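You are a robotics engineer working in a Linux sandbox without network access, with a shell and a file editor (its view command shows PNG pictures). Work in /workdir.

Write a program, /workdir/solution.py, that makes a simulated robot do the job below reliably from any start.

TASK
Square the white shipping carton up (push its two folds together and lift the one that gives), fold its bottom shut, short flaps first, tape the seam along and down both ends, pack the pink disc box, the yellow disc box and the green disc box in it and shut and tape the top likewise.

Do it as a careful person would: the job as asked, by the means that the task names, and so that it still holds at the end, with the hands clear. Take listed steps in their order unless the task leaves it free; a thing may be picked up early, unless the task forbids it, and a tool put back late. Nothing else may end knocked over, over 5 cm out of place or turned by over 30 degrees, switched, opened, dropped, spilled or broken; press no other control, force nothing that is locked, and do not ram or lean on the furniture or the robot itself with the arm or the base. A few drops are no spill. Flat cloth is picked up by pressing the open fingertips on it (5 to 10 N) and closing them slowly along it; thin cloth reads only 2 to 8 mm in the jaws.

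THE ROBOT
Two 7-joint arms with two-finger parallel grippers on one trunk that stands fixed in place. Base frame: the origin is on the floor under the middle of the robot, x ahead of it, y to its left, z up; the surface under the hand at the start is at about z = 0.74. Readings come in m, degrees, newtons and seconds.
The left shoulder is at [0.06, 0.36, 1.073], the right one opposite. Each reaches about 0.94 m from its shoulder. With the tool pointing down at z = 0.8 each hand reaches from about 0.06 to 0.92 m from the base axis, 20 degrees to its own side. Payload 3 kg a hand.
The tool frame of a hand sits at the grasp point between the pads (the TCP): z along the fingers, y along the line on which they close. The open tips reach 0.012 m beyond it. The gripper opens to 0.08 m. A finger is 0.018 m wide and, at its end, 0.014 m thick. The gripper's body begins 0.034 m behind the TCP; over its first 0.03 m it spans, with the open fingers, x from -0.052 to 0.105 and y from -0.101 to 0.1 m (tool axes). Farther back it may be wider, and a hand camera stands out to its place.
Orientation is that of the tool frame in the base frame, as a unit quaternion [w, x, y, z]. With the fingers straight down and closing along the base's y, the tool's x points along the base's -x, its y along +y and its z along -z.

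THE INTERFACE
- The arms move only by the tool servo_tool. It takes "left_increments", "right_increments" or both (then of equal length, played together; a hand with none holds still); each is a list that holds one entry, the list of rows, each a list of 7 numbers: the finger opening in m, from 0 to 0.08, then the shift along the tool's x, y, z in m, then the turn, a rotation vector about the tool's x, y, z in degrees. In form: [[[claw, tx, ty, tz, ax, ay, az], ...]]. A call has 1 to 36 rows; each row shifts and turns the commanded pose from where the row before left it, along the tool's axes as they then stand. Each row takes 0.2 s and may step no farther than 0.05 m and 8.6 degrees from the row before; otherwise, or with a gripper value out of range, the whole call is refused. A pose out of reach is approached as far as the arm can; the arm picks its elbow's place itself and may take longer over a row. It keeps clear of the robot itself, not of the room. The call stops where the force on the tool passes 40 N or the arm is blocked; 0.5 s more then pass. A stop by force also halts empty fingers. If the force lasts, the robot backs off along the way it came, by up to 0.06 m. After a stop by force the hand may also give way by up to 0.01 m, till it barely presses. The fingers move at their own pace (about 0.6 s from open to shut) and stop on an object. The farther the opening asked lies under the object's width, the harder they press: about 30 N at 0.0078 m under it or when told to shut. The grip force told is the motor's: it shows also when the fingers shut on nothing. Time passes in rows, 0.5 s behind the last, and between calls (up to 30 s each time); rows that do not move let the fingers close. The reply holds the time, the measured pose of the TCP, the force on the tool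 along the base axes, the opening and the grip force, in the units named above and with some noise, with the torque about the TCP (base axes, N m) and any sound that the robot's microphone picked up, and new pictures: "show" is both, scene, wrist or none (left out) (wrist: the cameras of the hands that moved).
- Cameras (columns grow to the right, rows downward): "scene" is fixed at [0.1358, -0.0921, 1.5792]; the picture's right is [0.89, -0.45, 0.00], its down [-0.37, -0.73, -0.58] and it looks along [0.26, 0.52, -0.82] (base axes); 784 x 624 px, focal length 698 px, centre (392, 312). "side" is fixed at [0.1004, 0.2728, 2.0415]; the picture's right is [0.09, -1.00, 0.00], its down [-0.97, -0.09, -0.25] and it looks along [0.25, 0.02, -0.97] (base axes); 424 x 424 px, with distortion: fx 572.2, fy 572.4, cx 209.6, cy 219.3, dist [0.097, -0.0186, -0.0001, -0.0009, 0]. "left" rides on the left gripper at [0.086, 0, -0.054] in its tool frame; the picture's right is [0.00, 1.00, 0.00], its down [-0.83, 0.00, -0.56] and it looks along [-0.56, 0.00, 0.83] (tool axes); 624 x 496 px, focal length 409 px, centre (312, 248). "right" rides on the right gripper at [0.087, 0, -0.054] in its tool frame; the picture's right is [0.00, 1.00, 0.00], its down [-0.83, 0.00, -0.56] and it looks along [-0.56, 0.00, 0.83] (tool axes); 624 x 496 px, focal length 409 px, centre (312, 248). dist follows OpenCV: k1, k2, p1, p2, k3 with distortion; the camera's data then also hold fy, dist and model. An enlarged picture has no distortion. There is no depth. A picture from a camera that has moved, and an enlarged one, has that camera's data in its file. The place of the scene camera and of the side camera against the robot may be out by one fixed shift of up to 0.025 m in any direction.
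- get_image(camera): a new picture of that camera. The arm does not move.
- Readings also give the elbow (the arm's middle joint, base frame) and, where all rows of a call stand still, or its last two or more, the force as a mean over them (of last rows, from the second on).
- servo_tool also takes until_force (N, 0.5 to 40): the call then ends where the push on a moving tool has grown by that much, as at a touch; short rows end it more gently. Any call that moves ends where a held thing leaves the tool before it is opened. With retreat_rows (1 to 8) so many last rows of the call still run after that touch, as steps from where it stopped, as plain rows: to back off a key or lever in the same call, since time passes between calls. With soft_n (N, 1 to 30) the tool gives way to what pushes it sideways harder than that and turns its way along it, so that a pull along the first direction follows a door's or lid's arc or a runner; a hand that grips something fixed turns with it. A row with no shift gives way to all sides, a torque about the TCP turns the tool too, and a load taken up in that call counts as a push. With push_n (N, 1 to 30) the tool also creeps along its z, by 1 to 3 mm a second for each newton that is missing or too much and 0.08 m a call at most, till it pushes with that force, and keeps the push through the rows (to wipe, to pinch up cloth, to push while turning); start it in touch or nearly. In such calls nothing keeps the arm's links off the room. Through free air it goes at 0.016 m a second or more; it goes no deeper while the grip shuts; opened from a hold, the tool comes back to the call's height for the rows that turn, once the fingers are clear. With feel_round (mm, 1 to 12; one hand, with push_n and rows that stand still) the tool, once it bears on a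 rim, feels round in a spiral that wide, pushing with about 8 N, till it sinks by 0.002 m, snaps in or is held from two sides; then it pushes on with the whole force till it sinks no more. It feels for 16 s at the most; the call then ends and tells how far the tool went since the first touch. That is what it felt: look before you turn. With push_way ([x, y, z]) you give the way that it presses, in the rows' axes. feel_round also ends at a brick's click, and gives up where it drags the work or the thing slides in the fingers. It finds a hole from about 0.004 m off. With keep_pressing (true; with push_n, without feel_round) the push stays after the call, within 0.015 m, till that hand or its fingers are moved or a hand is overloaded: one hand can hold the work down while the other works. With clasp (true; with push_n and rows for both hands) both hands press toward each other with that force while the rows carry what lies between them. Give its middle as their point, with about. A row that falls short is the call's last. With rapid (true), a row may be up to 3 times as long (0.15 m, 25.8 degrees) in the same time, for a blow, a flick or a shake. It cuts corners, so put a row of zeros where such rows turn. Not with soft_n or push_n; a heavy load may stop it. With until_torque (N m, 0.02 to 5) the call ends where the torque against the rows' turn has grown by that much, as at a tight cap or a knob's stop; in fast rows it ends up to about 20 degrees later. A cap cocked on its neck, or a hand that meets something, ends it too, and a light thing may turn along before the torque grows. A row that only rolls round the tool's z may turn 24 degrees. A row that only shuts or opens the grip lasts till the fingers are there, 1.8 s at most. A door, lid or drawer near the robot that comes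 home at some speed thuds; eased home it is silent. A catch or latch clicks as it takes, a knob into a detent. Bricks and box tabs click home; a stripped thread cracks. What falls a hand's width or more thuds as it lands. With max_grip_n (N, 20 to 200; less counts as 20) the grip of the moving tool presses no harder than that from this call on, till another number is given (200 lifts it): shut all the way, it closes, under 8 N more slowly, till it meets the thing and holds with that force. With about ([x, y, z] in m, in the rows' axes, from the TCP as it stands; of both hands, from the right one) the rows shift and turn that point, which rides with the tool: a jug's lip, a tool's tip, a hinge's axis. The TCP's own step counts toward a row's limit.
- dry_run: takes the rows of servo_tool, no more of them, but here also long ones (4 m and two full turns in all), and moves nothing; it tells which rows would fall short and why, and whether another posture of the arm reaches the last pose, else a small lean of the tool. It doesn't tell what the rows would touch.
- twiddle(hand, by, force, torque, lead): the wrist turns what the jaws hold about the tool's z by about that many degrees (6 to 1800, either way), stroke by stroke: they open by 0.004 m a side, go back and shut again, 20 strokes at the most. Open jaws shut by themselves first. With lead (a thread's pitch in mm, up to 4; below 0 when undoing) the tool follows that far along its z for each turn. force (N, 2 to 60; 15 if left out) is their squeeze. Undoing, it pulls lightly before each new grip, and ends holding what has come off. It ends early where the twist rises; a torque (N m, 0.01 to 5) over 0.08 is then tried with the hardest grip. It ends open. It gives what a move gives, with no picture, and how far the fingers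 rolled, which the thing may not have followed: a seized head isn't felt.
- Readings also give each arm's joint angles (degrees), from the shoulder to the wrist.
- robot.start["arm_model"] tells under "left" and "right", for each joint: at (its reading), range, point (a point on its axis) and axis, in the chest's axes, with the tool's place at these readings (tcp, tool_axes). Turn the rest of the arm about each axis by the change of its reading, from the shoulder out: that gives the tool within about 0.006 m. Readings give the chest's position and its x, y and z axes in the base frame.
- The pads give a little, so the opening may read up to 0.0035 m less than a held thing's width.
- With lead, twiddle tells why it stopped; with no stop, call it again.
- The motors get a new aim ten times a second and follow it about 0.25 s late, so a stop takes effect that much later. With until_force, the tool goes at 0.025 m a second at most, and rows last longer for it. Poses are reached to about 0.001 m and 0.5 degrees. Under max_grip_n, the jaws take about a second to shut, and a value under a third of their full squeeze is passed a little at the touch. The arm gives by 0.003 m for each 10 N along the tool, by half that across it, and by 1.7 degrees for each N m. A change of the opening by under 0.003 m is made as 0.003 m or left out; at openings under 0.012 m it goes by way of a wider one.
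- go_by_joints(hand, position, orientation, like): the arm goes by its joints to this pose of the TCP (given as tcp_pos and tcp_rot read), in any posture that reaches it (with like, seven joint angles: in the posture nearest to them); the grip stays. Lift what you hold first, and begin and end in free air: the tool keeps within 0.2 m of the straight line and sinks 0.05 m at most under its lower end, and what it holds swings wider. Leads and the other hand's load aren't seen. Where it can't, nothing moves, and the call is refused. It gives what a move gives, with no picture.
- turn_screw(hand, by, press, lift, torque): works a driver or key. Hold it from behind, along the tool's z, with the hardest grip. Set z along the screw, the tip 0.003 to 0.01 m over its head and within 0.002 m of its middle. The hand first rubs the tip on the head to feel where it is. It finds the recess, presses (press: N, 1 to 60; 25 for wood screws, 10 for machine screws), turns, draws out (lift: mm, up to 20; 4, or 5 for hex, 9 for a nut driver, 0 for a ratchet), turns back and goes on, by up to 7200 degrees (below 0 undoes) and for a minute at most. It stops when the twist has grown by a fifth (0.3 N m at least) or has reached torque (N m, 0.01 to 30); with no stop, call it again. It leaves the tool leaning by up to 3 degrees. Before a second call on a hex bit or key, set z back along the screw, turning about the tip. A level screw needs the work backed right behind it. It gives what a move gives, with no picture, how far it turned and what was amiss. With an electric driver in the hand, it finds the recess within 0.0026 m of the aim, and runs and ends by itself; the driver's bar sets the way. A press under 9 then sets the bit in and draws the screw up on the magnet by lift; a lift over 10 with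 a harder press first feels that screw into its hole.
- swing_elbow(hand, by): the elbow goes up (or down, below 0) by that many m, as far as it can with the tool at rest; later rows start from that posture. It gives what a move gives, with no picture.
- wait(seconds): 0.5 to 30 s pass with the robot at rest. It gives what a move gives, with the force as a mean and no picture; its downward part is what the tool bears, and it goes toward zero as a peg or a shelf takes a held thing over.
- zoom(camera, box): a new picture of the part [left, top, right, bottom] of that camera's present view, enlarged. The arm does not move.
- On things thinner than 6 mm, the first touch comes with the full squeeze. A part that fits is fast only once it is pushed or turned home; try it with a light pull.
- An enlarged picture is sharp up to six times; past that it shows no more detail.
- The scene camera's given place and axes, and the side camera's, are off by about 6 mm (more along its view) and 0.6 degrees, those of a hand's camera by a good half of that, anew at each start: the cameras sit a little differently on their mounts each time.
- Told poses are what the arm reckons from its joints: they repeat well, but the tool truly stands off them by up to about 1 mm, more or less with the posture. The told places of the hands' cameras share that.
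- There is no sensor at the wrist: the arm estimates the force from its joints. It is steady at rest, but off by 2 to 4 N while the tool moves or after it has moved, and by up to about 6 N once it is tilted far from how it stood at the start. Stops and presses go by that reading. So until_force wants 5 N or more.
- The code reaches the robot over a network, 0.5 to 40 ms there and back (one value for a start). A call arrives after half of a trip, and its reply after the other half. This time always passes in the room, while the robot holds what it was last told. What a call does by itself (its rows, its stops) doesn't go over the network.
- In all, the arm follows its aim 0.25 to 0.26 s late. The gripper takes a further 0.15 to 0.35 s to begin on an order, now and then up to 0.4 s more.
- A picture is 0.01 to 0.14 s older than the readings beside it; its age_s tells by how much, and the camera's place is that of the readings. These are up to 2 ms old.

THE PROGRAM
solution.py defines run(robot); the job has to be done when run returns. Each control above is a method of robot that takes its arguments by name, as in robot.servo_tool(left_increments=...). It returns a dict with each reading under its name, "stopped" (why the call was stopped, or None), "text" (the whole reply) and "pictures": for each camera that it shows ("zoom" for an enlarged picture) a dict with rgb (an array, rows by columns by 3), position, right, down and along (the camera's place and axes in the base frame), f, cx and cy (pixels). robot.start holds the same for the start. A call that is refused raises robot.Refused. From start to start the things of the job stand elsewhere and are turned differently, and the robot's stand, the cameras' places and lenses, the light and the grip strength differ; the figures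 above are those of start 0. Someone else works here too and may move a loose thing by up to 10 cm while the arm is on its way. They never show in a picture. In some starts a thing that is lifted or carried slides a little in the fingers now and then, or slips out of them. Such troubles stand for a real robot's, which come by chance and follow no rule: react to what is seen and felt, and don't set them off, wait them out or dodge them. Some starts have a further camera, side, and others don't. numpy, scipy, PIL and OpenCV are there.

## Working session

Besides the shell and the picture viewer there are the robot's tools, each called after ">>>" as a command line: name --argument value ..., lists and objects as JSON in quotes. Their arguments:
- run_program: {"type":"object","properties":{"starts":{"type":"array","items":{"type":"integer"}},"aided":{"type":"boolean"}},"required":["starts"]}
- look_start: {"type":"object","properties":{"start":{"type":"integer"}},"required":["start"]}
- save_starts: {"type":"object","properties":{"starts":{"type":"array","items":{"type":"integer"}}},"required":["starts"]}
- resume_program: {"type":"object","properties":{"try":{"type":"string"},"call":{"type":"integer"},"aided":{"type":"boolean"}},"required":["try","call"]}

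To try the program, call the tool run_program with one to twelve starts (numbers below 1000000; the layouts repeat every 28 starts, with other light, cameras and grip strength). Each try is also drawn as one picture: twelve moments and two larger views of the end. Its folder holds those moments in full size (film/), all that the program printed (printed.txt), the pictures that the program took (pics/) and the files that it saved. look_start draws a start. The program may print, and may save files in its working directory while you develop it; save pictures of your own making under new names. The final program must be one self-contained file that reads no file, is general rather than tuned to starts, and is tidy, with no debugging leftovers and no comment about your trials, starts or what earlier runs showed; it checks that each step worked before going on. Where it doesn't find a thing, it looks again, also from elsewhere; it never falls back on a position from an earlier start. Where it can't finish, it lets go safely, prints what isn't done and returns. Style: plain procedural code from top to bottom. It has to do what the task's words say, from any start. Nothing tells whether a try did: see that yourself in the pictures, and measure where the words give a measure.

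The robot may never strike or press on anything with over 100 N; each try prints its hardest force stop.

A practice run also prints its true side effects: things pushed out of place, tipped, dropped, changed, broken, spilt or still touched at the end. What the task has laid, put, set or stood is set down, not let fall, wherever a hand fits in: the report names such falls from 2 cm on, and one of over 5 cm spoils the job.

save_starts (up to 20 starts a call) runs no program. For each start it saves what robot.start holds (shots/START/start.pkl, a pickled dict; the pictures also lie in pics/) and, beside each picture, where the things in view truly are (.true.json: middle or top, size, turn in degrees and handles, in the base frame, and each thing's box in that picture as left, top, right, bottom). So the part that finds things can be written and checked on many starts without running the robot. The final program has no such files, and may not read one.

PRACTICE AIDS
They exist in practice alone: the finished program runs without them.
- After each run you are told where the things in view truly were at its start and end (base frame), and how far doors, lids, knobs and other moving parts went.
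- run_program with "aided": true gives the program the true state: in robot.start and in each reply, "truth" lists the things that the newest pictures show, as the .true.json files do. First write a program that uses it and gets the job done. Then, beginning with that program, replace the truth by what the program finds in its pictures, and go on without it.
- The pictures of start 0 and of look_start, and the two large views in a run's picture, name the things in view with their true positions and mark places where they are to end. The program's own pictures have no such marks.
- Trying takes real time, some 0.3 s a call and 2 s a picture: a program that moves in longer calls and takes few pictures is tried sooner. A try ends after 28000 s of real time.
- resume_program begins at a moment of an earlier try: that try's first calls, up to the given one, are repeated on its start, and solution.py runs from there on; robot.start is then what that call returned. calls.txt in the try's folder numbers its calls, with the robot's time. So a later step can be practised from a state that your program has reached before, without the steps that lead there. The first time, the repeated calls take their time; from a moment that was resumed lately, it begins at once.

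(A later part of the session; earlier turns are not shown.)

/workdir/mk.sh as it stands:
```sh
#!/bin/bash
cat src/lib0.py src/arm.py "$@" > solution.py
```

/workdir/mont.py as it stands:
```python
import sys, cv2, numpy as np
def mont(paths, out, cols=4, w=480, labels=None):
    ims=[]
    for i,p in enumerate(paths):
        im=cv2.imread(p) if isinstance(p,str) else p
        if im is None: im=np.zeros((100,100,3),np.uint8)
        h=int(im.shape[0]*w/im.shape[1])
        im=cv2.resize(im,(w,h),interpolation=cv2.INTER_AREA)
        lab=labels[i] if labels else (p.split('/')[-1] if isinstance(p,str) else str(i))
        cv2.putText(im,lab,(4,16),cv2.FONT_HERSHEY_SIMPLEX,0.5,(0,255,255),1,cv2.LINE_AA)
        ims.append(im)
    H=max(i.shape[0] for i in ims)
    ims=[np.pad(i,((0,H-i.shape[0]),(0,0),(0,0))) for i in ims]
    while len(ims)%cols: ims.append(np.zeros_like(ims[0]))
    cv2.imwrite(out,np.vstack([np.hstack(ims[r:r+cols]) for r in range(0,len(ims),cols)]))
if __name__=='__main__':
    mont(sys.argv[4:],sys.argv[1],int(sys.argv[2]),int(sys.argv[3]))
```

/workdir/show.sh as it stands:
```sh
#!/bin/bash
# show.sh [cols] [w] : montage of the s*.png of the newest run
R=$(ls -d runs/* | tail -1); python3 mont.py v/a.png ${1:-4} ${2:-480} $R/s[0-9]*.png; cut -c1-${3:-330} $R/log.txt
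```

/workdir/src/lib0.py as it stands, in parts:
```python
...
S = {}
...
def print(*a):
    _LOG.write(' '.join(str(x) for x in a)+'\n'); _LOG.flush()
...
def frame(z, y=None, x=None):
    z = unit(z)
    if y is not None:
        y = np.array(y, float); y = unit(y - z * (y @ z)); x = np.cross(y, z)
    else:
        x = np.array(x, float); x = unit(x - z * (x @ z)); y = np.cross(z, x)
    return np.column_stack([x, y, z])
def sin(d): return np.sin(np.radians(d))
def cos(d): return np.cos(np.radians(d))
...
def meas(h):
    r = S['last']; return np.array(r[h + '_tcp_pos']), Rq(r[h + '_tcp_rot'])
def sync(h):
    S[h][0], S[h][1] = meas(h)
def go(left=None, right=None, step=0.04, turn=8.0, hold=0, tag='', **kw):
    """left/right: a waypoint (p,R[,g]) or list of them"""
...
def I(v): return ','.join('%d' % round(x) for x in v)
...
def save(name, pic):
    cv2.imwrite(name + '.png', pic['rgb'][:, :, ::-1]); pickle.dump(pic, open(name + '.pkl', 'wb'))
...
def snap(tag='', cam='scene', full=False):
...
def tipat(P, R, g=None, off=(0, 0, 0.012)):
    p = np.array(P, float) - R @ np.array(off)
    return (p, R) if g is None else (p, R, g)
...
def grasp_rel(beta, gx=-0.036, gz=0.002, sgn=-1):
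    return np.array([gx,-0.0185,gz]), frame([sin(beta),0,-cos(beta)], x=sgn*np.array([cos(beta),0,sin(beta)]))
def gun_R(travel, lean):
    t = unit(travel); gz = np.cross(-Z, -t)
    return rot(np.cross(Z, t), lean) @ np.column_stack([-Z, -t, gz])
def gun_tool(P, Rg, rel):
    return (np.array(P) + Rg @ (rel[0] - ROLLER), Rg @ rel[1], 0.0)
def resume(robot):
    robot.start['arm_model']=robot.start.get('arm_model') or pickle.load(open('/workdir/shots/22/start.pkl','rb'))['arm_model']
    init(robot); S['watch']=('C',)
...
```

>>> resume_program --try "028_start22" --call 121 --aided true

```text
start 22: the program ran to its end; ended at 364 s after 25 calls; force stops 0; side effects: order back bottom is still touched; order front bottom is still touched; tape gun is still touched; picture: runs/029_start22/film.png
truly, at the start (base frame, m): white shipping carton middle [0.57, 0.19, 0.741], turned -90.0 degrees; disc box middle [0.439, 0.422, 0.778], turned 115.0 degrees; white shipping carton inside top [0.525, 0.19, 0.813], turned -90.0 degrees; disc box middle [0.542, 0.429, 0.778], turned 42.0 degrees; disc box middle [0.754, 0.37, 0.778], turned 150.0 degrees; white shipping carton back bottom flap middle [0.485, 0.05, 0.75], turned to 0.0 degrees (shut 90.0, open 0.0); white shipping carton right bottom flap middle [0.488, 0.02, 0.744], turned to -0.0 degrees (shut 90.0, open 0.0); white shipping carton back wall middle [0.57, 0.05, 0.75], turned to 178.0 degrees (shut 90.0, open 0.0); white shipping carton right wall middle [0.57, 0.02, 0.744], turned to 2.0 degrees (shut 90.0, open 0.0); white shipping carton back top flap middle [0.655, 0.05, 0.75], turned to 0.0 degrees (shut 90.0, open 0.0); white shipping carton right top flap middle [0.652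, 0.02, 0.744], turned to -0.0 degrees (shut 90.0, open 0.0); red tape gun middle [0.589, -0.186, 0.769], turned 10.0 degrees; white shipping carton front bottom flap middle [0.485, 0.19, 0.741], turned to 0.0 degrees (shut 90.0, open 0.0); white shipping carton left bottom flap middle [0.488, 0.22, 0.747], turned to 0.0 degrees (shut 90.0, open 0.0); white shipping carton left wall middle [0.57, 0.22, 0.747], turned to 2.0 degrees (shut 90.0, open 0.0); white shipping carton front top flap middle [0.655, 0.19, 0.741], turned to 0.0 degrees (shut 90.0, open 0.0)
truly, at the end (base frame, m): white shipping carton middle [0.55, 0.121, 0.86], turned 180.0 degrees; disc box middle [0.439, 0.422, 0.778], turned 115.0 degrees; white shipping carton inside top [0.55, 0.05, 0.905], turned 180.0 degrees; disc box middle [0.542, 0.429, 0.778], turned 42.0 degrees; disc box middle [0.754, 0.37, 0.778], turned 150.0 degrees; white shipping carton right bottom flap middle [0.481, 0.048, 0.907], turned to 90.0 degrees (shut 90.0, open 0.0); red tape gun middle [0.607, 0.031, 1.065], turned -3.0 degrees; white shipping carton right wall middle [0.445, 0.05, 0.86], turned to 87.2 degrees (shut 90.0, open 0.0); white shipping carton back bottom flap middle [0.543, 0.014, 0.91], turned to 90.3 degrees (shut 90.0, open 0.0); white shipping carton front bottom flap middle [0.55, 0.086, 0.91], turned to 90.3 degrees (shut 90.0, open 0.0); white shipping carton back wall middle [0.543, -0.022, 0.86], turned to 92.8 degrees (shut 90.0, open 0.0); white shipping carton left bottom flap middle [0.613, 0.051, 0.907], turned to 90.0 degrees (shut 90.0, open 0.0); white shipping carton right top flap middle [0.445, 0.05, 0.778], turned to 0.1 degrees (shut 90.0, open 0.0); white shipping carton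 back top flap middle [0.543, -0.021, 0.775], turned to 1.6 degrees (shut 90.0, open 0.0); white shipping carton front top flap middle [0.55, 0.121, 0.775], turned to 0.3 degrees (shut 90.0, open 0.0); white shipping carton left wall middle [0.648, 0.049, 0.86], turned to 87.2 degrees (shut 90.0, open 0.0)
truly, parts that move: white shipping carton back bottom flap turns from 90 (shut) to 0 (open) degrees: 0 at the start, -0.8 to 90.3 on the way, 90.3 at the end; white shipping carton right bottom flap turns from 90 (shut) to 0 (open) degrees: -0 at the start, -0 to 93.9 on the way, 90 at the end; white shipping carton back wall turns from 90 (shut) to 0 (open) degrees: 178 at the start, 92.5 to 178 on the way, 92.8 at the end; white shipping carton right wall turns from 90 (shut) to 0 (open) degrees: 2 at the start, 2 to 87.5 on the way, 87.2 at the end; white shipping carton back top flap turns from 90 (shut) to 0 (open) degrees: 0 at the start, 0 to 1.8 on the way, 1.6 at the end; white shipping carton right top flap turns from 90 (shut) to 0 (open) degrees: -0 at the start, -0 to 0.1 on the way, 0.1 at the end; white shipping carton front bottom flap turns from 90 (shut) to 0 (open) degrees: 0 at the start, -1.4 to 90.3 on the way, 90.3 at the end; white shipping carton left bottom flap turns from 90 (shut) to 0 (open) degrees: 0 at the start, 0 to 94.4 on the way, 90 at the end
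```

```bash
cd /workdir; ./show.sh 4 420 260
```

```text
[above] t=314.6 | L p=474,51,986 e=0,1,0 F=-1,-1,1 q=-43,-40,93,148,45,8,16 el=-4,16,131
[hold] t=317.3 | L p=475,51,928 e=1,0,1 F=0,-1,8 q=-57,-36,110,148,46,-3,17 el=1,14,131
[hold] t=318.8 | L p=475,51,927 e=1,0,4 F=-1,0,16 q=-57,-36,110,148,46,-3,17 el=1,14,131
   <hold> rbf=90 rw=87 bbf=90 fbf=90 lbf=90 lw=87 | C [0.553, 0.122, 0.86] yaw 180.0 tilt 90 [0.811, 0.91]
   swing right  23,5,-6,141,-2,22,9 cost 5.62 -> 17,-8,34,162,148,65,-44
[swing] t=323.5 | R p=557,-210,921 e=0,0,0 F=0,-1,1 q=21,5,-4,142,-3,21,10 el=16,-33,138
[at] t=326.8 | R p=558,-210,771 e=1,0,0 F=0,-1,2 q=20,29,-3,138,-2,2,10 el=27,-29,131
[grip] t=328.7 | R p=558,-210,771 e=0,0,0 F=0,-1,2 g=21.8 q=20,29,-3,138,-2,2,10 el=27,-29,131
[lift] t=335.6 | R p=559,-211,1050 e=1,0,-1 F=1,0,-3 g=21.8 q=19,-8,-2,135,-2,42,9 el=9,-35,140
[up] t=344.0 | R p=808,39,1124 e=-8,-10,-4 F=0,-2,-6 g=21.8 q=12,70,14,24,66,80,117 el=37,-27,111
[near] t=346.7 | R p=794,36,994 e=-2,-13,-4 F=1,-2,-6 g=21.8 q=9,64,16,50,69,73,98 el=37,-29,114
   <near> rbf=90 rw=87 bbf=90 fbf=90 lbf=90 lw=87 | C [0.553, 0.122, 0.86] yaw 180.0 tilt 90 [0.811, 0.91]
[press] t=349.7 | R p=775,36,993 e=-2,-13,-5 F=2,-2,-6 g=21.8
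   <press> rbf=90 rw=87 bbf=90 fbf=90 lbf=90 lw=87 | C [0.553, 0.122, 0.86] yaw 180.0 tilt 90 [0.811, 0.91]
[roll] t=352.6 | R p=773,36,1042 e=-4,-13,-5 F=4,-4,-6 g=21.8
   <roll> rbf=90 rw=87 bbf=90 fbf=90 lbf=90 | C [0.553, 0.122, 0.861] yaw 180.0 tilt 90 [0.811, 0.91]
[corner] t=354.1 | R p=766,35,1052 e=-2,-13,-4 F=7,-3,-6 g=22.4
   <corner> rbf=90 rw=87 bbf=90 fbf=90 lbf=90 btf=2 | C [0.553, 0.121, 0.861] yaw 180.0 tilt 90 [0.811, 0.911]
[top] t=359.7 | R p=659,31,1078 e=-3,-17,-10 F=8,-2,-6 g=28.3
   <top> rbf=90 rw=87 bbf=90 fbf=90 lbf=90 btf=2 lw=87 | C [0.552, 0.121, 0.861] yaw 180.0 tilt 90 [0.811, 0.912]
[top] t=364.4 | R p=568,28,1089 e=-4,-20,-7 F=9,-2,9 g=35.3
   <top> rbf=90 rw=87 bbf=90 fbf=90 lbf=90 btf=2 lw=87 | C [0.55, 0.121, 0.86] yaw 180.0 tilt 90 [0.811, 0.91]
```

View /workdir/v/a.png

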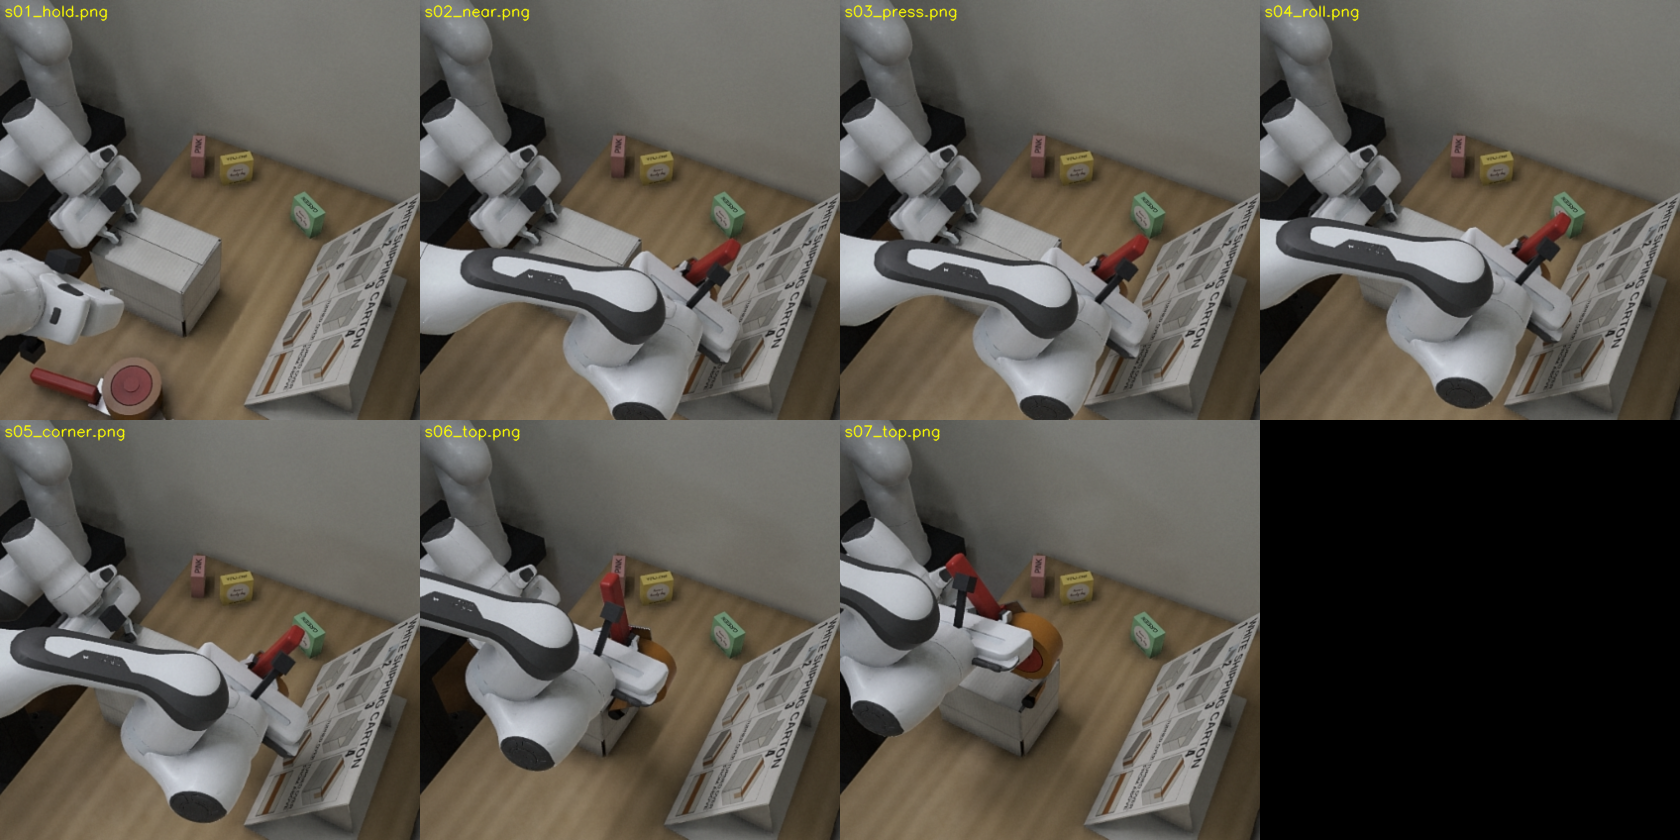

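```bash
cd /workdir; python3 - <<'EOF'
import cv2,glob,numpy as np
a=cv2.imread('runs/029_start22/s07_top.png')[120:340,80:300]
f=cv2.imread('runs/029_start22/film.png'); print(f.shape)
a=cv2.resize(a,(660,660),interpolation=cv2.INTER_CUBIC)
b=cv2.resize(f[600:1000,60:580],(858,660),interpolation=cv2.INTER_CUBIC)
cv2.imwrite('v/a.png',np.hstack([a,b]))
EOF
```

```text
(1000, 1280, 3)
```

View /workdir/v/a.png

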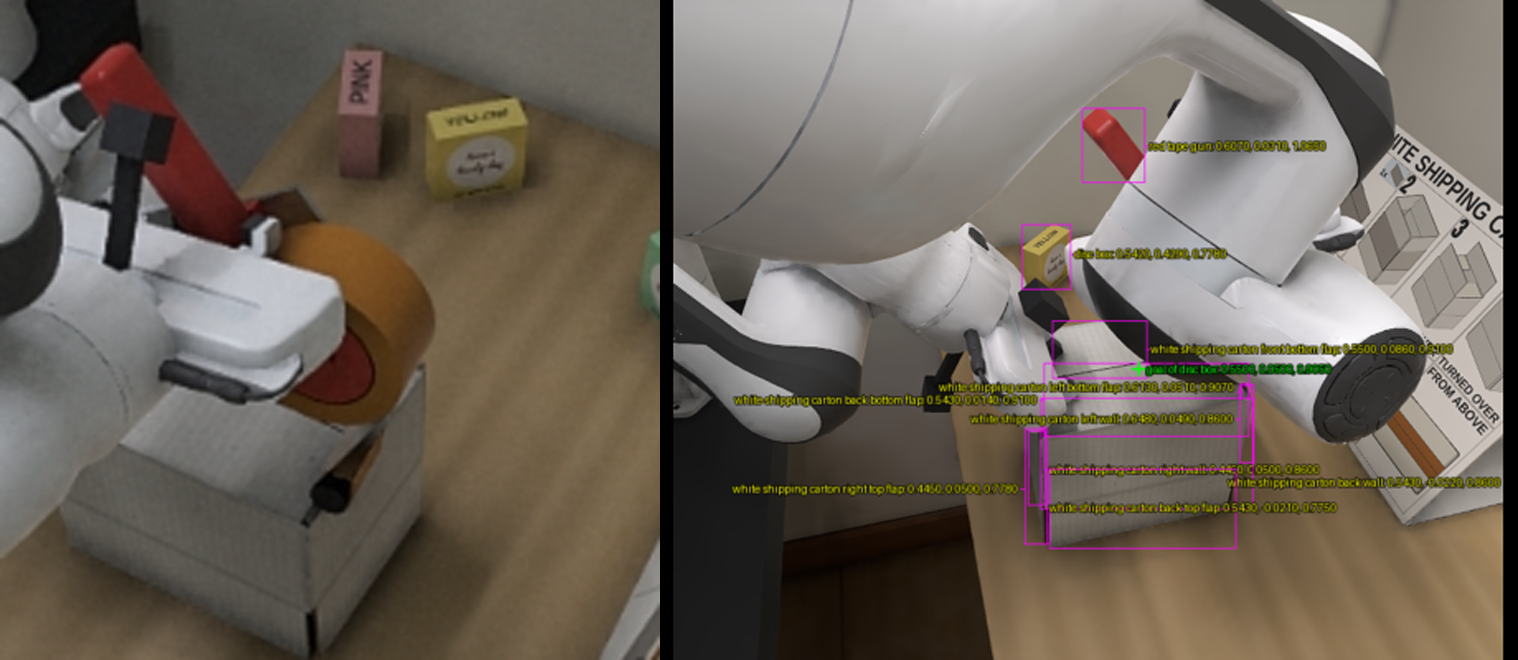

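```bash
cd /workdir; for r in runs/00[3-9]* runs/01[0-3]*; do echo $r $(ls $r | grep png | tr '\n' ' ' | cut -c1-200); done; ls v
```

```text
runs/003_start0 carton_side.png film.png gun_side.png gun_side2.png gun_top.png gun_top2.png gun_top3.png leaflet.png leaflet2.png
runs/004_start0 film.png gun_all.png held.png nose0.png nose1.png nose2.png nose3.png nose_top.png
runs/005_start22 film.png s01_down.png s02_touch.png s03_a15.png s04_a30.png s05_a50.png s06_a70.png s07_rel.png s08_rel10.png
runs/006_start22 film.png s00_handx.png s00_handy.png s01_down.png s02_touch.png s03_a10.png s04_a20.png s05_a30.png s06_a45.png s07_rel.png s08_rel10.png
runs/007_start22 film.png s01_down.png s02_touch.png s03_a10.png s04_a20.png s05_a30.png s06_a45.png s07_rel.png s08_rel10.png
runs/008_start22 film.png s01_touch.png s02_a6.png s03_a12.png s04_a20.png s05_a30.png s06_a45.png s07_rel.png s08_rel10.png
runs/009_start22 film.png s01_pre.png s02_a4.png s03_a8.png s04_a12.png s05_a20.png s06_a30.png s07_a45.png s08_rel.png
runs/010_start22 film.png s01_p.png s02_p.png s03_p.png s04_p.png
runs/011_start22 film.png s01_grip.png s02_lift.png s03_lift.png s04_lift.png s05_swing.png s06_up.png s07_up.png
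runs/012_start22 film.png s01_lift.png s02_lift.png s03_up.png s04_up.png s05_up.png s06_touch.png s07_press.png s08_roll.png s09_roll.png s10_roll.png s11_roll.png s12_roll.png
runs/013_start22 film.png s01_up.png s02_press-25.png s03_roll-25.png s04_lift-25.png s05_press-37.png s06_roll-37.png s07_lift-37.png s08_press30.png s09_roll30.png s10_lift30.png s11_press0.png s12_roll0.png s13_lif
a.png
b.png
```

```bash
cd /workdir; R=runs/004_start0; python3 mont.py v/a.png 3 560 $R/gun_all.png $R/nose_top.png $R/nose0.png $R/nose1.png $R/nose2.png $R/nose3.png
```

```text
(no output)
```

View /workdir/v/a.png

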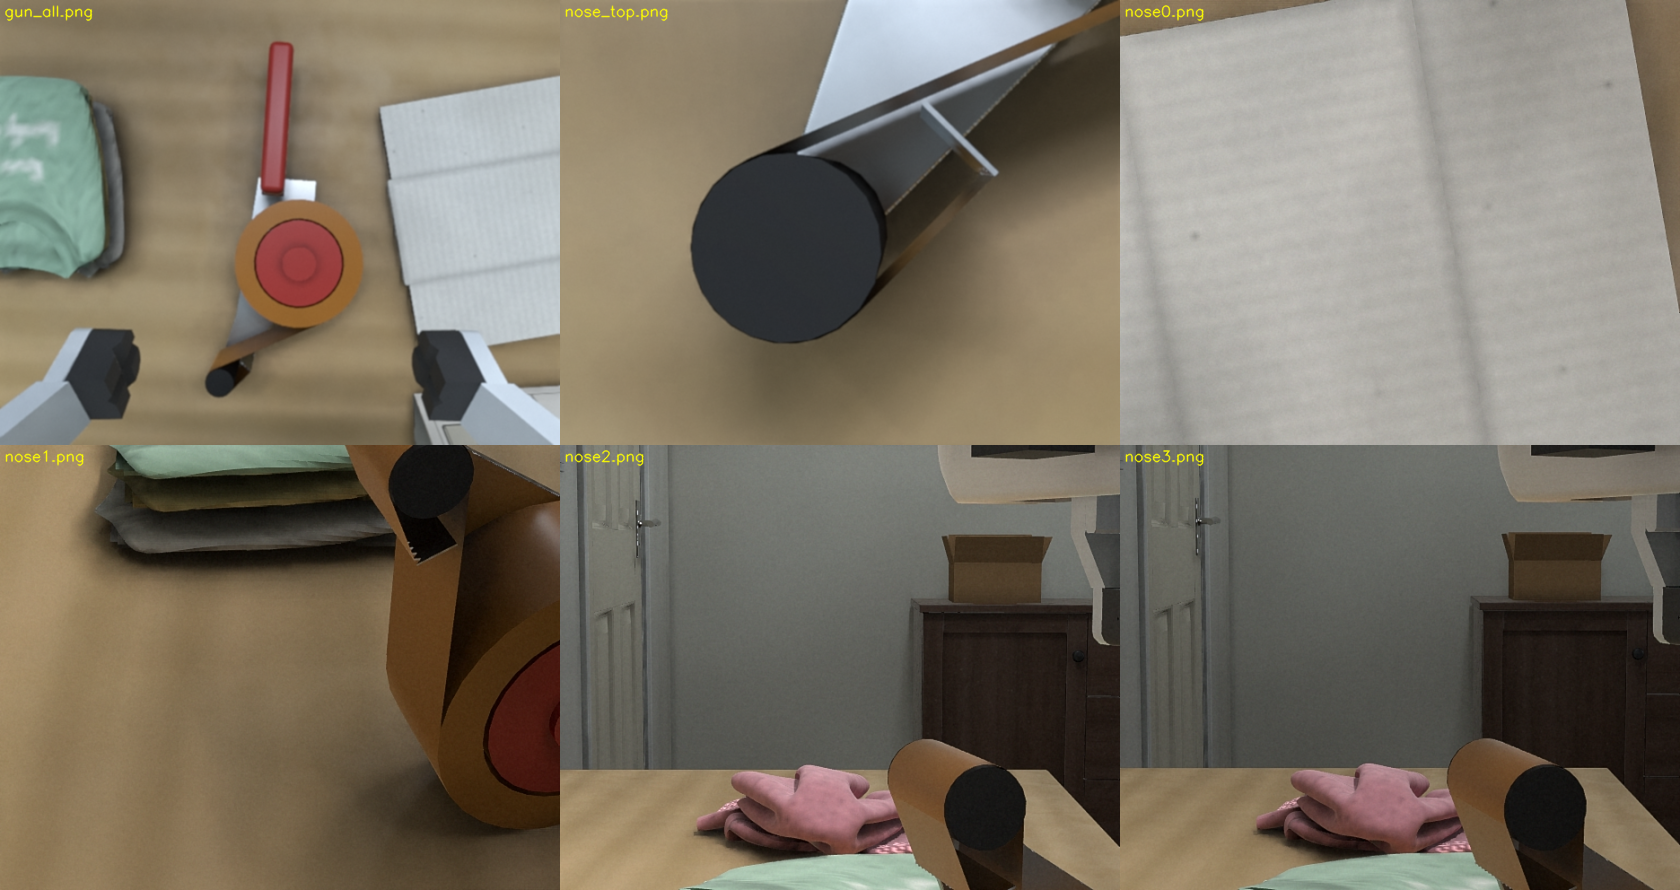

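```bash
cd /workdir; sed -n 121,140p runs/029_start22/calls.txt; cat >> src/lib0.py <<'EOF'
def settle(h,tag=''):
    p,R,g=S[h]; m=meas(h)
    if tag: print('   settle',tag,I((m[0]-p)*1000),np.round(np.degrees(Rot.from_matrix(m[1]@R.T).as_rotvec()),1))
    sync(h); go(**{h:(p,R,g)},hold=2)
def zoomP(cam,P,half,tag):
    c=S.setdefault('cams',{}).get(cam) or S['robot'].get_image(camera=cam)['pictures'][cam]; S['cams'][cam]=c
    d=np.array(P)-c['position']; u=c['cx']+c['f']*(d@c['right'])/(d@c['along']); v=c['cy']+c['f']*(d@c['down'])/(d@c['along'])
    r=S['robot'].zoom(camera=cam,box=[max(0,int(u-half)),max(0,int(v-half)),int(u+half),int(v+half)]); S['n']+=1
    save('s%02d_%s'%(S['n'],tag),r['pictures']['zoom']); return r
EOF
cat > src/e9.py <<'EOF'
def run(robot):
    resume(robot); S['joints']=1; S['watch']=('red tape gun',)
    c=np.array([0.55,0.0505,0.9115]); t=-X
    rel = grasp_rel(12, gx=-0.035)
    def gun(a,h,psi): return gun_tool(c+a*t+h*Z,gun_R(t,psi),rel)
    def look(tag): zoomP('side',c+0.05*X,70,tag)
    go(right=gun(-0.09,0.05,10),turn=4,step=0.02,tag='up',hold=2); settle('right','up')
    T=snap('up','side'); print(T['red tape gun']); print(np.round(S['right'][0]-gun_R(t,10)@rel[0],4)); S['joints']=0
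    go(right=gun(-0.09,0.02,10),step=0.01,hold=2,tag='near')
    for h in (0.013,0.010,0.007):
        go(right=gun(-0.09,h,10),step=0.002,hold=4,tag='press'); 
    look('press')
    go(right=gun(-0.05,0.007,10),step=0.004,hold=2,tag='top'); look('top')
    go(right=gun(-0.0,0.007,10),step=0.004,hold=2,tag='top'); look('top')
    go(right=gun(-0.0,0.04,10),step=0.004,hold=2,tag='lift'); look('lift'); snap('end','side')
EOF
./mk.sh src/e9.py
```

```text
121 309.2 s servo_tool
122 311.2 s servo_tool
123 314.6 s servo_tool
124 317.3 s servo_tool
125 318.8 s servo_tool
126 318.8 s get_image
127 323.5 s go_by_joints
128 324.9 s servo_tool
129 326.8 s servo_tool
130 328.7 s servo_tool
131 330.8 s servo_tool
132 335.6 s servo_tool
133 343.3 s servo_tool
134 344.0 s servo_tool
135 346.7 s servo_tool
136 346.7 s get_image
137 349.7 s servo_tool
138 349.7 s get_image
139 352.6 s servo_tool
140 352.6 s get_image
```

>>> resume_program --try "029_start22" --call 132 --aided true

```text
start 22: the program ran to its end; ended at 360 s after 16 calls; force stops 0; side effects: order back bottom is still touched; order front bottom is still touched; tape gun is still touched; picture: runs/030_start22/film.png
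truly, at the start (base frame, m): white shipping carton middle [0.57, 0.19, 0.741], turned -90.0 degrees; disc box middle [0.439, 0.422, 0.778], turned 115.0 degrees; white shipping carton inside top [0.525, 0.19, 0.813], turned -90.0 degrees; disc box middle [0.542, 0.429, 0.778], turned 42.0 degrees; disc box middle [0.754, 0.37, 0.778], turned 150.0 degrees; white shipping carton back bottom flap middle [0.485, 0.05, 0.75], turned to 0.0 degrees (shut 90.0, open 0.0); white shipping carton right bottom flap middle [0.488, 0.02, 0.744], turned to -0.0 degrees (shut 90.0, open 0.0); white shipping carton back wall middle [0.57, 0.05, 0.75], turned to 178.0 degrees (shut 90.0, open 0.0); white shipping carton right wall middle [0.57, 0.02, 0.744], turned to 2.0 degrees (shut 90.0, open 0.0); white shipping carton back top flap middle [0.655, 0.05, 0.75], turned to 0.0 degrees (shut 90.0, open 0.0); white shipping carton right top flap middle [0.652, 0.02, 0.744], turned to -0.0 degrees (shut 90.0, open 0.0); red tape gun middle [0.589, -0.186, 0.769], turned 10.0 degrees; white shipping carton front bottom flap middle [0.485, 0.19, 0.741], turned to 0.0 degrees (shut 90.0, open 0.0); white shipping carton left bottom flap middle [0.488, 0.22, 0.747], turned to 0.0 degrees (shut 90.0, open 0.0); white shipping carton left wall middle [0.57, 0.22, 0.747], turned to 2.0 degrees (shut 90.0, open 0.0); white shipping carton front top flap middle [0.655, 0.19, 0.741], turned to 0.0 degrees (shut 90.0, open 0.0)
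truly, at the end (base frame, m): white shipping carton middle [0.553, 0.122, 0.86], turned 180.0 degrees; disc box middle [0.439, 0.422, 0.778], turned 115.0 degrees; white shipping carton inside top [0.553, 0.05, 0.905], turned 180.0 degrees; disc box middle [0.542, 0.429, 0.778], turned 42.0 degrees; disc box middle [0.754, 0.37, 0.778], turned 150.0 degrees; white shipping carton right bottom flap middle [0.484, 0.049, 0.907], turned to 90.0 degrees (shut 90.0, open 0.0); red tape gun middle [0.574, 0.052, 1.1], turned -1.0 degrees; white shipping carton right wall middle [0.448, 0.05, 0.86], turned to 87.2 degrees (shut 90.0, open 0.0); white shipping carton back bottom flap middle [0.547, 0.014, 0.91], turned to 90.3 degrees (shut 90.0, open 0.0); white shipping carton front bottom flap middle [0.553, 0.086, 0.91], turned to 90.3 degrees (shut 90.0, open 0.0); white shipping carton back wall middle [0.547, -0.021, 0.86], turned to 92.8 degrees (shut 90.0, open 0.0); white shipping carton left bottom flap middle [0.616, 0.052, 0.907], turned to 90.0 degrees (shut 90.0, open 0.0); white shipping carton right top flap middle [0.449, 0.05, 0.778], turned to 0.1 degrees (shut 90.0, open 0.0); white shipping carton back top flap middle [0.547, -0.021, 0.775], turned to 1.4 degrees (shut 90.0, open 0.0); white shipping carton left wall middle [0.652, 0.05, 0.86], turned to 87.2 degrees (shut 90.0, open 0.0); white shipping carton left top flap middle [0.652, 0.05, 0.778], turned to 0.0 degrees (shut 90.0, open 0.0)
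truly, parts that move: white shipping carton back bottom flap turns from 90 (shut) to 0 (open) degrees: 0 at the start, 0 to 90.3 on the way, 90.3 at the end; white shipping carton right bottom flap turns from 90 (shut) to 0 (open) degrees: -0 at the start, -0 to 90 on the way, 90 at the end; white shipping carton back wall turns from 90 (shut) to 0 (open) degrees: 178 at the start, 92.5 to 178 on the way, 92.8 at the end; white shipping carton right wall turns from 90 (shut) to 0 (open) degrees: 2 at the start, 2 to 87.5 on the way, 87.2 at the end; white shipping carton back top flap turns from 90 (shut) to 0 (open) degrees: 0 at the start, 0 to 1.5 on the way, 1.4 at the end; white shipping carton right top flap turns from 90 (shut) to 0 (open) degrees: -0 at the start, -0 to 0.1 on the way, 0.1 at the end; white shipping carton front bottom flap turns from 90 (shut) to 0 (open) degrees: 0 at the start, 0 to 90.3 on the way, 90.3 at the end; white shipping carton left bottom flap turns from 90 (shut) to 0 (open) degrees: 0 at the start, 0 to 90 on the way, 90 at the end
```

```bash
cd /workdir; ./show.sh 3 480 360
```

```text
[up] t=342.8 | R p=641,48,1141 e=0,-1,1 F=0,-2,-5 g=21.8 q=20,17,4,104,92,61,50 el=22,-30,135
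   settle up 0,-1,1 [ 0.3 -0.3  0. ]
   <up> rbf=90 rw=87 bbf=90 fbf=90 lbf=90 lw=87 | red tape gun [0.664, 0.051, 1.109] yaw -1.0 tilt 90 [0.947, 1.271]
{'name': 'red tape gun', 'centre': [0.664, 0.051, 1.109], 'size': [0.307, 0.125, 0.058], 'yaw': -1.0, 'tilt': 90, 'foot_top_z': [0.947, 1.271], 'handles': [[0.631, 0.051, 1.198]]}
[0.6652 0.0505 1.1091]
[near] t=345.5 | R p=642,49,1110 e=1,1,0 F=0,-3,-6 g=21.8
[press] t=347.6 | R p=641,49,1103 e=0,0,0 F=1,-3,-6 g=21.8
[press] t=349.3 | R p=641,49,1102 e=0,0,2 F=2,-3,1 g=21.8
     !! heard: rip
[press] t=351.0 | R p=641,49,1102 e=0,0,5 F=1,-3,7 g=21.8
[top] t=354.0 | R p=602,49,1103 e=2,0,5 F=2,-2,7 g=21.8
     !! heard: rip, rip
[top] t=357.5 | R p=552,50,1103 e=1,1,5 F=2,-1,9 g=21.8
     !! heard: rip, rip
[lift] t=360.2 | R p=551,50,1131 e=0,1,1 F=0,-2,-6 g=21.8
   <end> rbf=90 rw=87 bbf=90 fbf=90 lbf=90 lw=87 | red tape gun [0.574, 0.052, 1.1] yaw -1.0 tilt 90 [0.938, 1.262]
```

View /workdir/v/a.png

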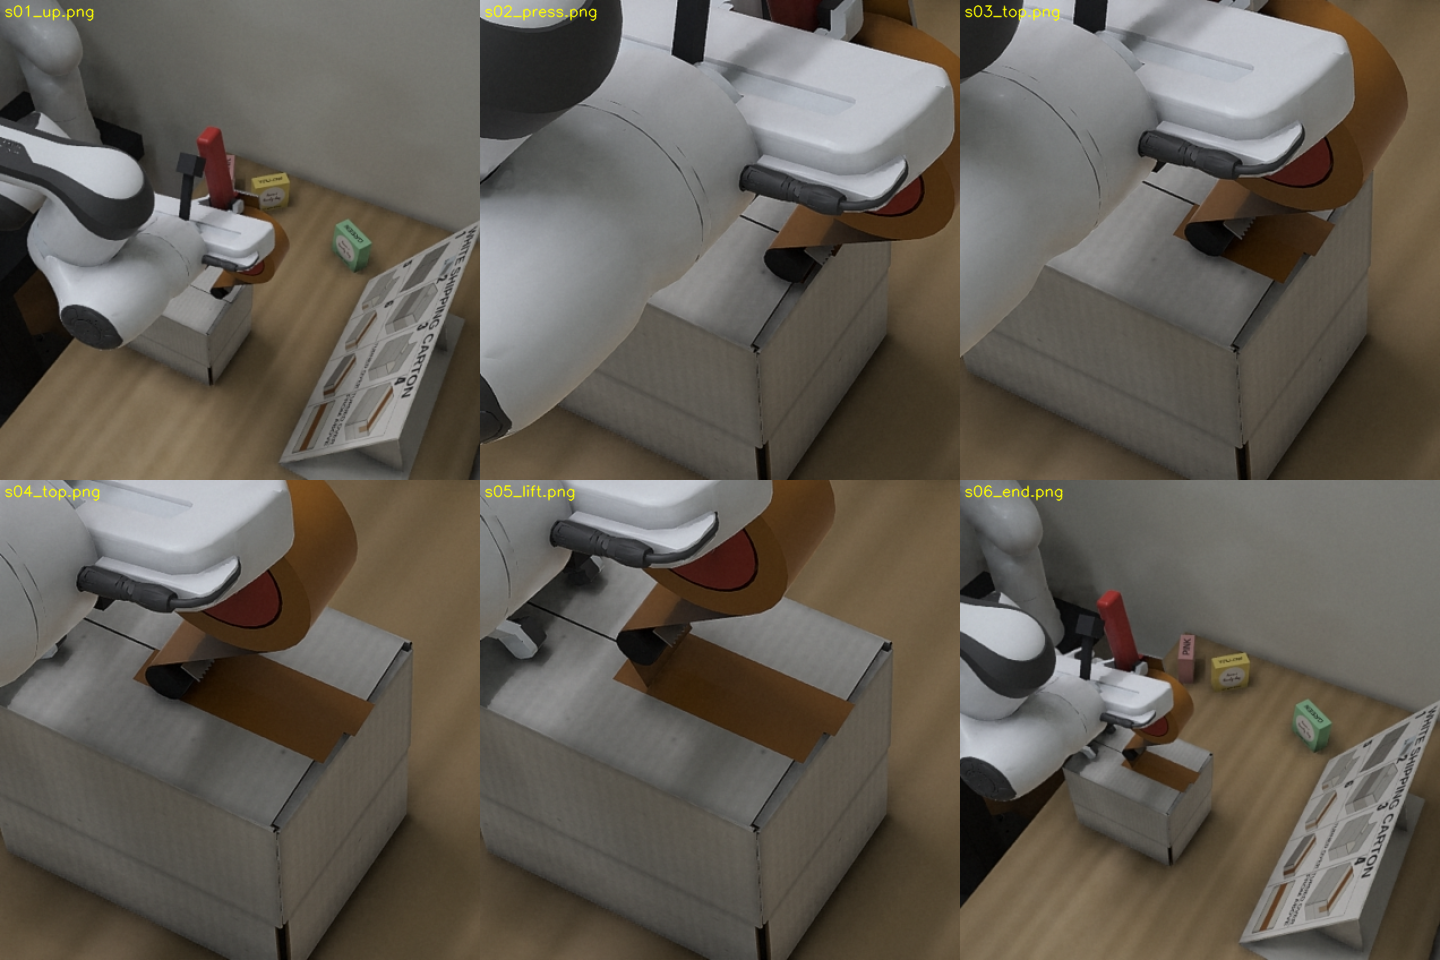

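```bash
cd /workdir; cat > src/e9.py <<'EOF'
def run(robot):
    resume(robot); S['joints']=1; S['watch']=('red tape gun',)
    c=np.array([0.55,0.0505,0.9115]); t=-X
    rel = grasp_rel(12, gx=-0.035)
    def gun(a,h,psi): return gun_tool(c+a*t+h*Z,gun_R(t,psi),rel)
    def look(tag,d=0.05): zoomP('side',c+d*X,80,tag)
    k=-18
    go(right=gun(-0.135,0.03,k),turn=4,step=0.02,tag='up',hold=2); settle('right','up')
    go(right=gun(-0.125,-0.05,k),step=0.01,hold=4,tag='near'); S['joints']=0; S['torque']=1
    for a in np.arange(0.118,0.106,-0.001):
        r=go(right=gun(-a,-0.05,k),step=0.002,hold=4,tag='press %.3f'%a)
        if 'rip' in r['text']: break
    a-=0.001; S['torque']=0
    look('press',0.1)
    go(right=gun(-a,-0.002,k),step=0.004,hold=2,tag='wall'); look('wall',0.1)
    go(right=[gun(-0.102-(a-0.102)*cos(b),-0.002+0.013*sin(b),k) for b in (20,40,60,90)],step=0.003,hold=2,tag='corner'); look('corner',0.1)
    go(right=[gun(-0.09,0.0095,k),gun(0.02,0.0095,10)],step=0.004,hold=2,tag='top'); look('top')
    go(left=(S['left'][0]+0.03*Z,None),step=0.01); snap('let','side')
    RL=frame(-Z*cos(45)-Y*sin(45),x=Y)
    def hold(dz): return tipat(c+0.03*X+0.052*Y+dz*Z,RL,0.04,off=(0.009,0,0.012))
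    go(left=[(S['left'][0]+0.15*Y+0.03*Z,None),tipat(c+0.2*Y+0.08*Z,RL),hold(0.03)],step=0.03); settle('left')
    go(left=hold(-0.004),step=0.003,hold=3,tag='hold'); snap('hold','side'); S['joints']=1
    go(right=gun(0.098,0.0095,60),step=0.004,turn=3,hold=2,tag='top'); look('top',-0.03)
    go(right=[gun(0.098+0.0135*sin(b),-0.002+0.0115*cos(b),60) for b in (20,40,60,90)],step=0.003,hold=2,tag='corner'); S['joints']=0
    go(right=gun(0.1125,-0.05,65),step=0.004,hold=2,tag='wall'); snap('wall','scene')
    for psi in (55,45,35,25,15):
        go(right=gun(0.1125,-0.05,psi),turn=3,hold=2,tag='tip %d'%psi)
    snap('tip','scene')
    go(right=gun(0.16,-0.04,15),step=0.004,hold=2,tag='away'); snap('away','scene')
EOF
./mk.sh src/e9.py
```

```text
(no output)
```

>>> resume_program --try "029_start22" --call 132 --aided true

```text
start 22: the program ran to its end; ended at 409 s after 34 calls; force stops 0; side effects: tape gun is still touched; picture: runs/031_start22/film.png
truly, at the start (base frame, m): white shipping carton middle [0.57, 0.19, 0.741], turned -90.0 degrees; disc box middle [0.439, 0.422, 0.778], turned 115.0 degrees; white shipping carton inside top [0.525, 0.19, 0.813], turned -90.0 degrees; disc box middle [0.542, 0.429, 0.778], turned 42.0 degrees; disc box middle [0.754, 0.37, 0.778], turned 150.0 degrees; white shipping carton back bottom flap middle [0.485, 0.05, 0.75], turned to 0.0 degrees (shut 90.0, open 0.0); white shipping carton right bottom flap middle [0.488, 0.02, 0.744], turned to -0.0 degrees (shut 90.0, open 0.0); white shipping carton back wall middle [0.57, 0.05, 0.75], turned to 178.0 degrees (shut 90.0, open 0.0); white shipping carton right wall middle [0.57, 0.02, 0.744], turned to 2.0 degrees (shut 90.0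, open 0.0); white shipping carton back top flap middle [0.655, 0.05, 0.75], turned to 0.0 degrees (shut 90.0, open 0.0); white shipping carton right top flap middle [0.652, 0.02, 0.744], turned to -0.0 degrees (shut 90.0, open 0.0); red tape gun middle [0.589, -0.186, 0.769], turned 10.0 degrees; white shipping carton front bottom flap middle [0.485, 0.19, 0.741], turned to 0.0 degrees (shut 90.0, open 0.0); white shipping carton left bottom flap middle [0.488, 0.22, 0.747], turned to 0.0 degrees (shut 90.0, open 0.0); white shipping carton left wall middle [0.57, 0.22, 0.747], turned to 2.0 degrees (shut 90.0, open 0.0); white shipping carton front top flap middle [0.655, 0.19, 0.741], turned to 0.0 degrees (shut 90.0, open 0.0)
truly, at the end (base frame, m): white shipping carton middle [0.574, 0.122, 0.86], turned -179.0 degrees; disc box middle [0.439, 0.422, 0.778], turned 115.0 degrees; white shipping carton inside top [0.576, 0.051, 0.905], turned -179.0 degrees; disc box middle [0.542, 0.429, 0.778], turned 42.0 degrees; disc box middle [0.754, 0.37, 0.778], turned 150.0 degrees; red tape gun middle [0.401, 0.05, 1.024], turned 0.0 degrees; white shipping carton front bottom flap middle [0.575, 0.087, 0.91], turned to 90.3 degrees (shut 90.0, open 0.0); white shipping carton right bottom flap middle [0.506, 0.047, 0.907], turned to 89.9 degrees (shut 90.0, open 0.0); white shipping carton right wall middle [0.471, 0.048, 0.86], turned to 87.2 degrees (shut 90.0, open 0.0); white shipping carton left bottom flap middle [0.638, 0.054, 0.907], turned to 89.9 degrees (shut 90.0, open 0.0); white shipping carton back bottom flap middle [0.57, 0.014, 0.91], turned to 90.3 degrees (shut 90.0, open 0.0); white shipping carton left wall middle [0.674, 0.053, 0.86], turned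 to 87.2 degrees (shut 90.0, open 0.0); white shipping carton right top flap middle [0.471, 0.048, 0.778], turned to 0.1 degrees (shut 90.0, open 0.0); white shipping carton back wall middle [0.571, -0.021, 0.86], turned to 92.8 degrees (shut 90.0, open 0.0); white shipping carton left top flap middle [0.674, 0.053, 0.778], turned to 0.0 degrees (shut 90.0, open 0.0); white shipping carton back top flap middle [0.571, -0.021, 0.775], turned to 0.8 degrees (shut 90.0, open 0.0)
truly, parts that move: white shipping carton back bottom flap turns from 90 (shut) to 0 (open) degrees: 0 at the start, 0 to 90.4 on the way, 90.3 at the end; white shipping carton right bottom flap turns from 90 (shut) to 0 (open) degrees: -0 at the start, -0 to 90 on the way, 89.9 at the end; white shipping carton back wall turns from 90 (shut) to 0 (open) degrees: 178 at the start, 92.7 to 178 on the way, 92.8 at the end; white shipping carton right wall turns from 90 (shut) to 0 (open) degrees: 2 at the start, 2 to 87.3 on the way, 87.2 at the end; white shipping carton back top flap turns from 90 (shut) to 0 (open) degrees: 0 at the start, 0 to 1.5 on the way, 0.8 at the end; white shipping carton right top flap turns from 90 (shut) to 0 (open) degrees: -0 at the start, -0 to 0.1 on the way, 0.1 at the end; white shipping carton front bottom flap turns from 90 (shut) to 0 (open) degrees: 0 at the start, 0 to 90.4 on the way, 90.3 at the end; white shipping carton left bottom flap turns from 90 (shut) to 0 (open) degrees: 0 at the start, 0 to 90 on the way, 89.9 at the end
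```

```bash
cd /workdir; ./show.sh 4 420 260
```

```text
[up] t=344.3 | R p=770,48,1100 e=0,0,1 F=0,-1,-6 g=21.8 q=14,46,6,66,81,70,89 el=33,-28,123
   settle up 0,0,1 [ 0.3 -0.3 -0.3]
[near] t=348.5 | R p=760,48,1020 e=0,-1,1 F=1,-3,-6 g=21.8 q=14,50,7,70,82,69,82 el=34,-28,121
[press 0.118] t=350.6 | R p=753,48,1020 e=0,0,1 F=1,-3,-5 T=[0.12, 0.12, 0.34] g=21.8
[wall] t=354.2 | R p=752,48,1067 e=0,0,0 F=1,-3,-6 g=21.8
[corner] t=356.9 | R p=738,48,1080 e=1,-1,0 F=0,-1,-4 g=21.8
[top] t=369.0 | R p=532,48,1102 e=1,-1,3 F=0,-1,3 g=21.8
     !! heard: rip, rip
   <let> rbf=90 bbf=90 rw=87 fbf=90 lbf=90 lw=87 | red tape gun [0.555, 0.05, 1.071] yaw 1.0 tilt 90 [0.909, 1.234]
[] t=373.5 | L p=504,223,988 e=0,0,0 F=0,-3,0
     !! the left forearm leant on something, up to 77 N
     !! hardest press of base, trunk or arm so far: 56 N
     !! stopped in row 12 (left hand): the arm was blocked (forearm on something outside); the commanded pose is now t
     !! the left forearm leant on something, up to 20 N
     !! hardest press of base, trunk or arm so far: 56 N
[hold] t=375.9 | L p=505,223,986 e=0,0,0 F=0,-2,1
     !! the left forearm leant on something, up to 24 N
     !! hardest press of base, trunk or arm so far: 56 N
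     !! stopped in row 2 (left hand): the arm was blocked (forearm on something outside); the commanded pose is now th
   <hold> fbf=90 rbf=90 bbf=90 lbf=90 rw=87 lw=87 | red tape gun [0.554, 0.05, 1.071] yaw 0.0 tilt 90 [0.91, 1.233]
[top] t=388.7 | R p=315,47,1040 e=-1,-1,3 F=1,-3,-4 g=22.1 q=26,-18,25,160,142,56,-32 el=2,-34,140
     !! the left forearm leant on something, up to 24 N
     !! heard: rip, rip
     !! hardest press of base, trunk or arm so far: 56 N
[corner] t=391.5 | R p=301,46,1028 e=-1,-2,3 F=0,-1,-5 g=21.8 q=26,-18,26,162,145,58,-34 el=2,-34,140
     !! the left forearm leant on something, up to 24 N
     !! hardest press of base, trunk or arm so far: 56 N
[wall] t=395.6 | R p=291,46,968 e=-1,-2,3 F=0,-2,-6 g=21.8
     !! the left forearm leant on something, up to 21 N
     !! hardest press of base, trunk or arm so far: 56 N
   <wall> fbf=90 rbf=90 rw=87 lbf=90 bbf=90 lw=87 | red tape gun [0.33, 0.049, 0.968] yaw 0.0 tilt 90 [0.846, 1.091]
[tip 55] t=397.3 | R p=311,47,992 e=0,-2,3 F=1,-1,-6 g=21.8
     !! the left forearm leant on something, up to 22 N
     !! hardest press of base, trunk or arm so far: 56 N
[tip 45] t=399.1 | R p=335,46,1012 e=-1,-2,3 F=0,-1,-6 g=21.8
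     !! the left forearm leant on something, up to 22 N
     !! hardest press of base, trunk or arm so far: 56 N
[tip 35] t=401.0 | R p=362,47,1027 e=-1,-2,3 F=1,-1,-6 g=21.8
     !! the left forearm leant on something, up to 21 N
     !! hardest press of base, trunk or arm so far: 56 N
[tip 25] t=402.7 | R p=392,47,1037 e=0,-2,2 F=0,-2,-7 g=21.8
     !! the left forearm leant on something, up to 20 N
     !! heard: snap
     !! hardest press of base, trunk or arm so far: 56 N
[tip 15] t=405.2 | R p=422,48,1043 e=0,-1,3 F=1,-1,-5 g=21.8
     !! the left forearm leant on something, up to 20 N
     !! hardest press of base, trunk or arm so far: 56 N
   <tip> rbf=90 fbf=90 rw=87 bbf=90 lbf=90 lw=87 | red tape gun [0.448, 0.05, 1.014] yaw 0.0 tilt 90 [0.849, 1.178]
[away] t=408.8 | R p=375,48,1053 e=-1,-1,4 F=1,-2,-6 g=21.8
     !! the left forearm leant on something, up to 24 N
     !! hardest press of base, trunk or arm so far: 56 N
   <away> fbf=90 rbf=90 rw=87 lbf=90 bbf=90 lw=87 | red tape gun [0.401, 0.05, 1.024] yaw 0.0 tilt 90 [0.86, 1.189]
```

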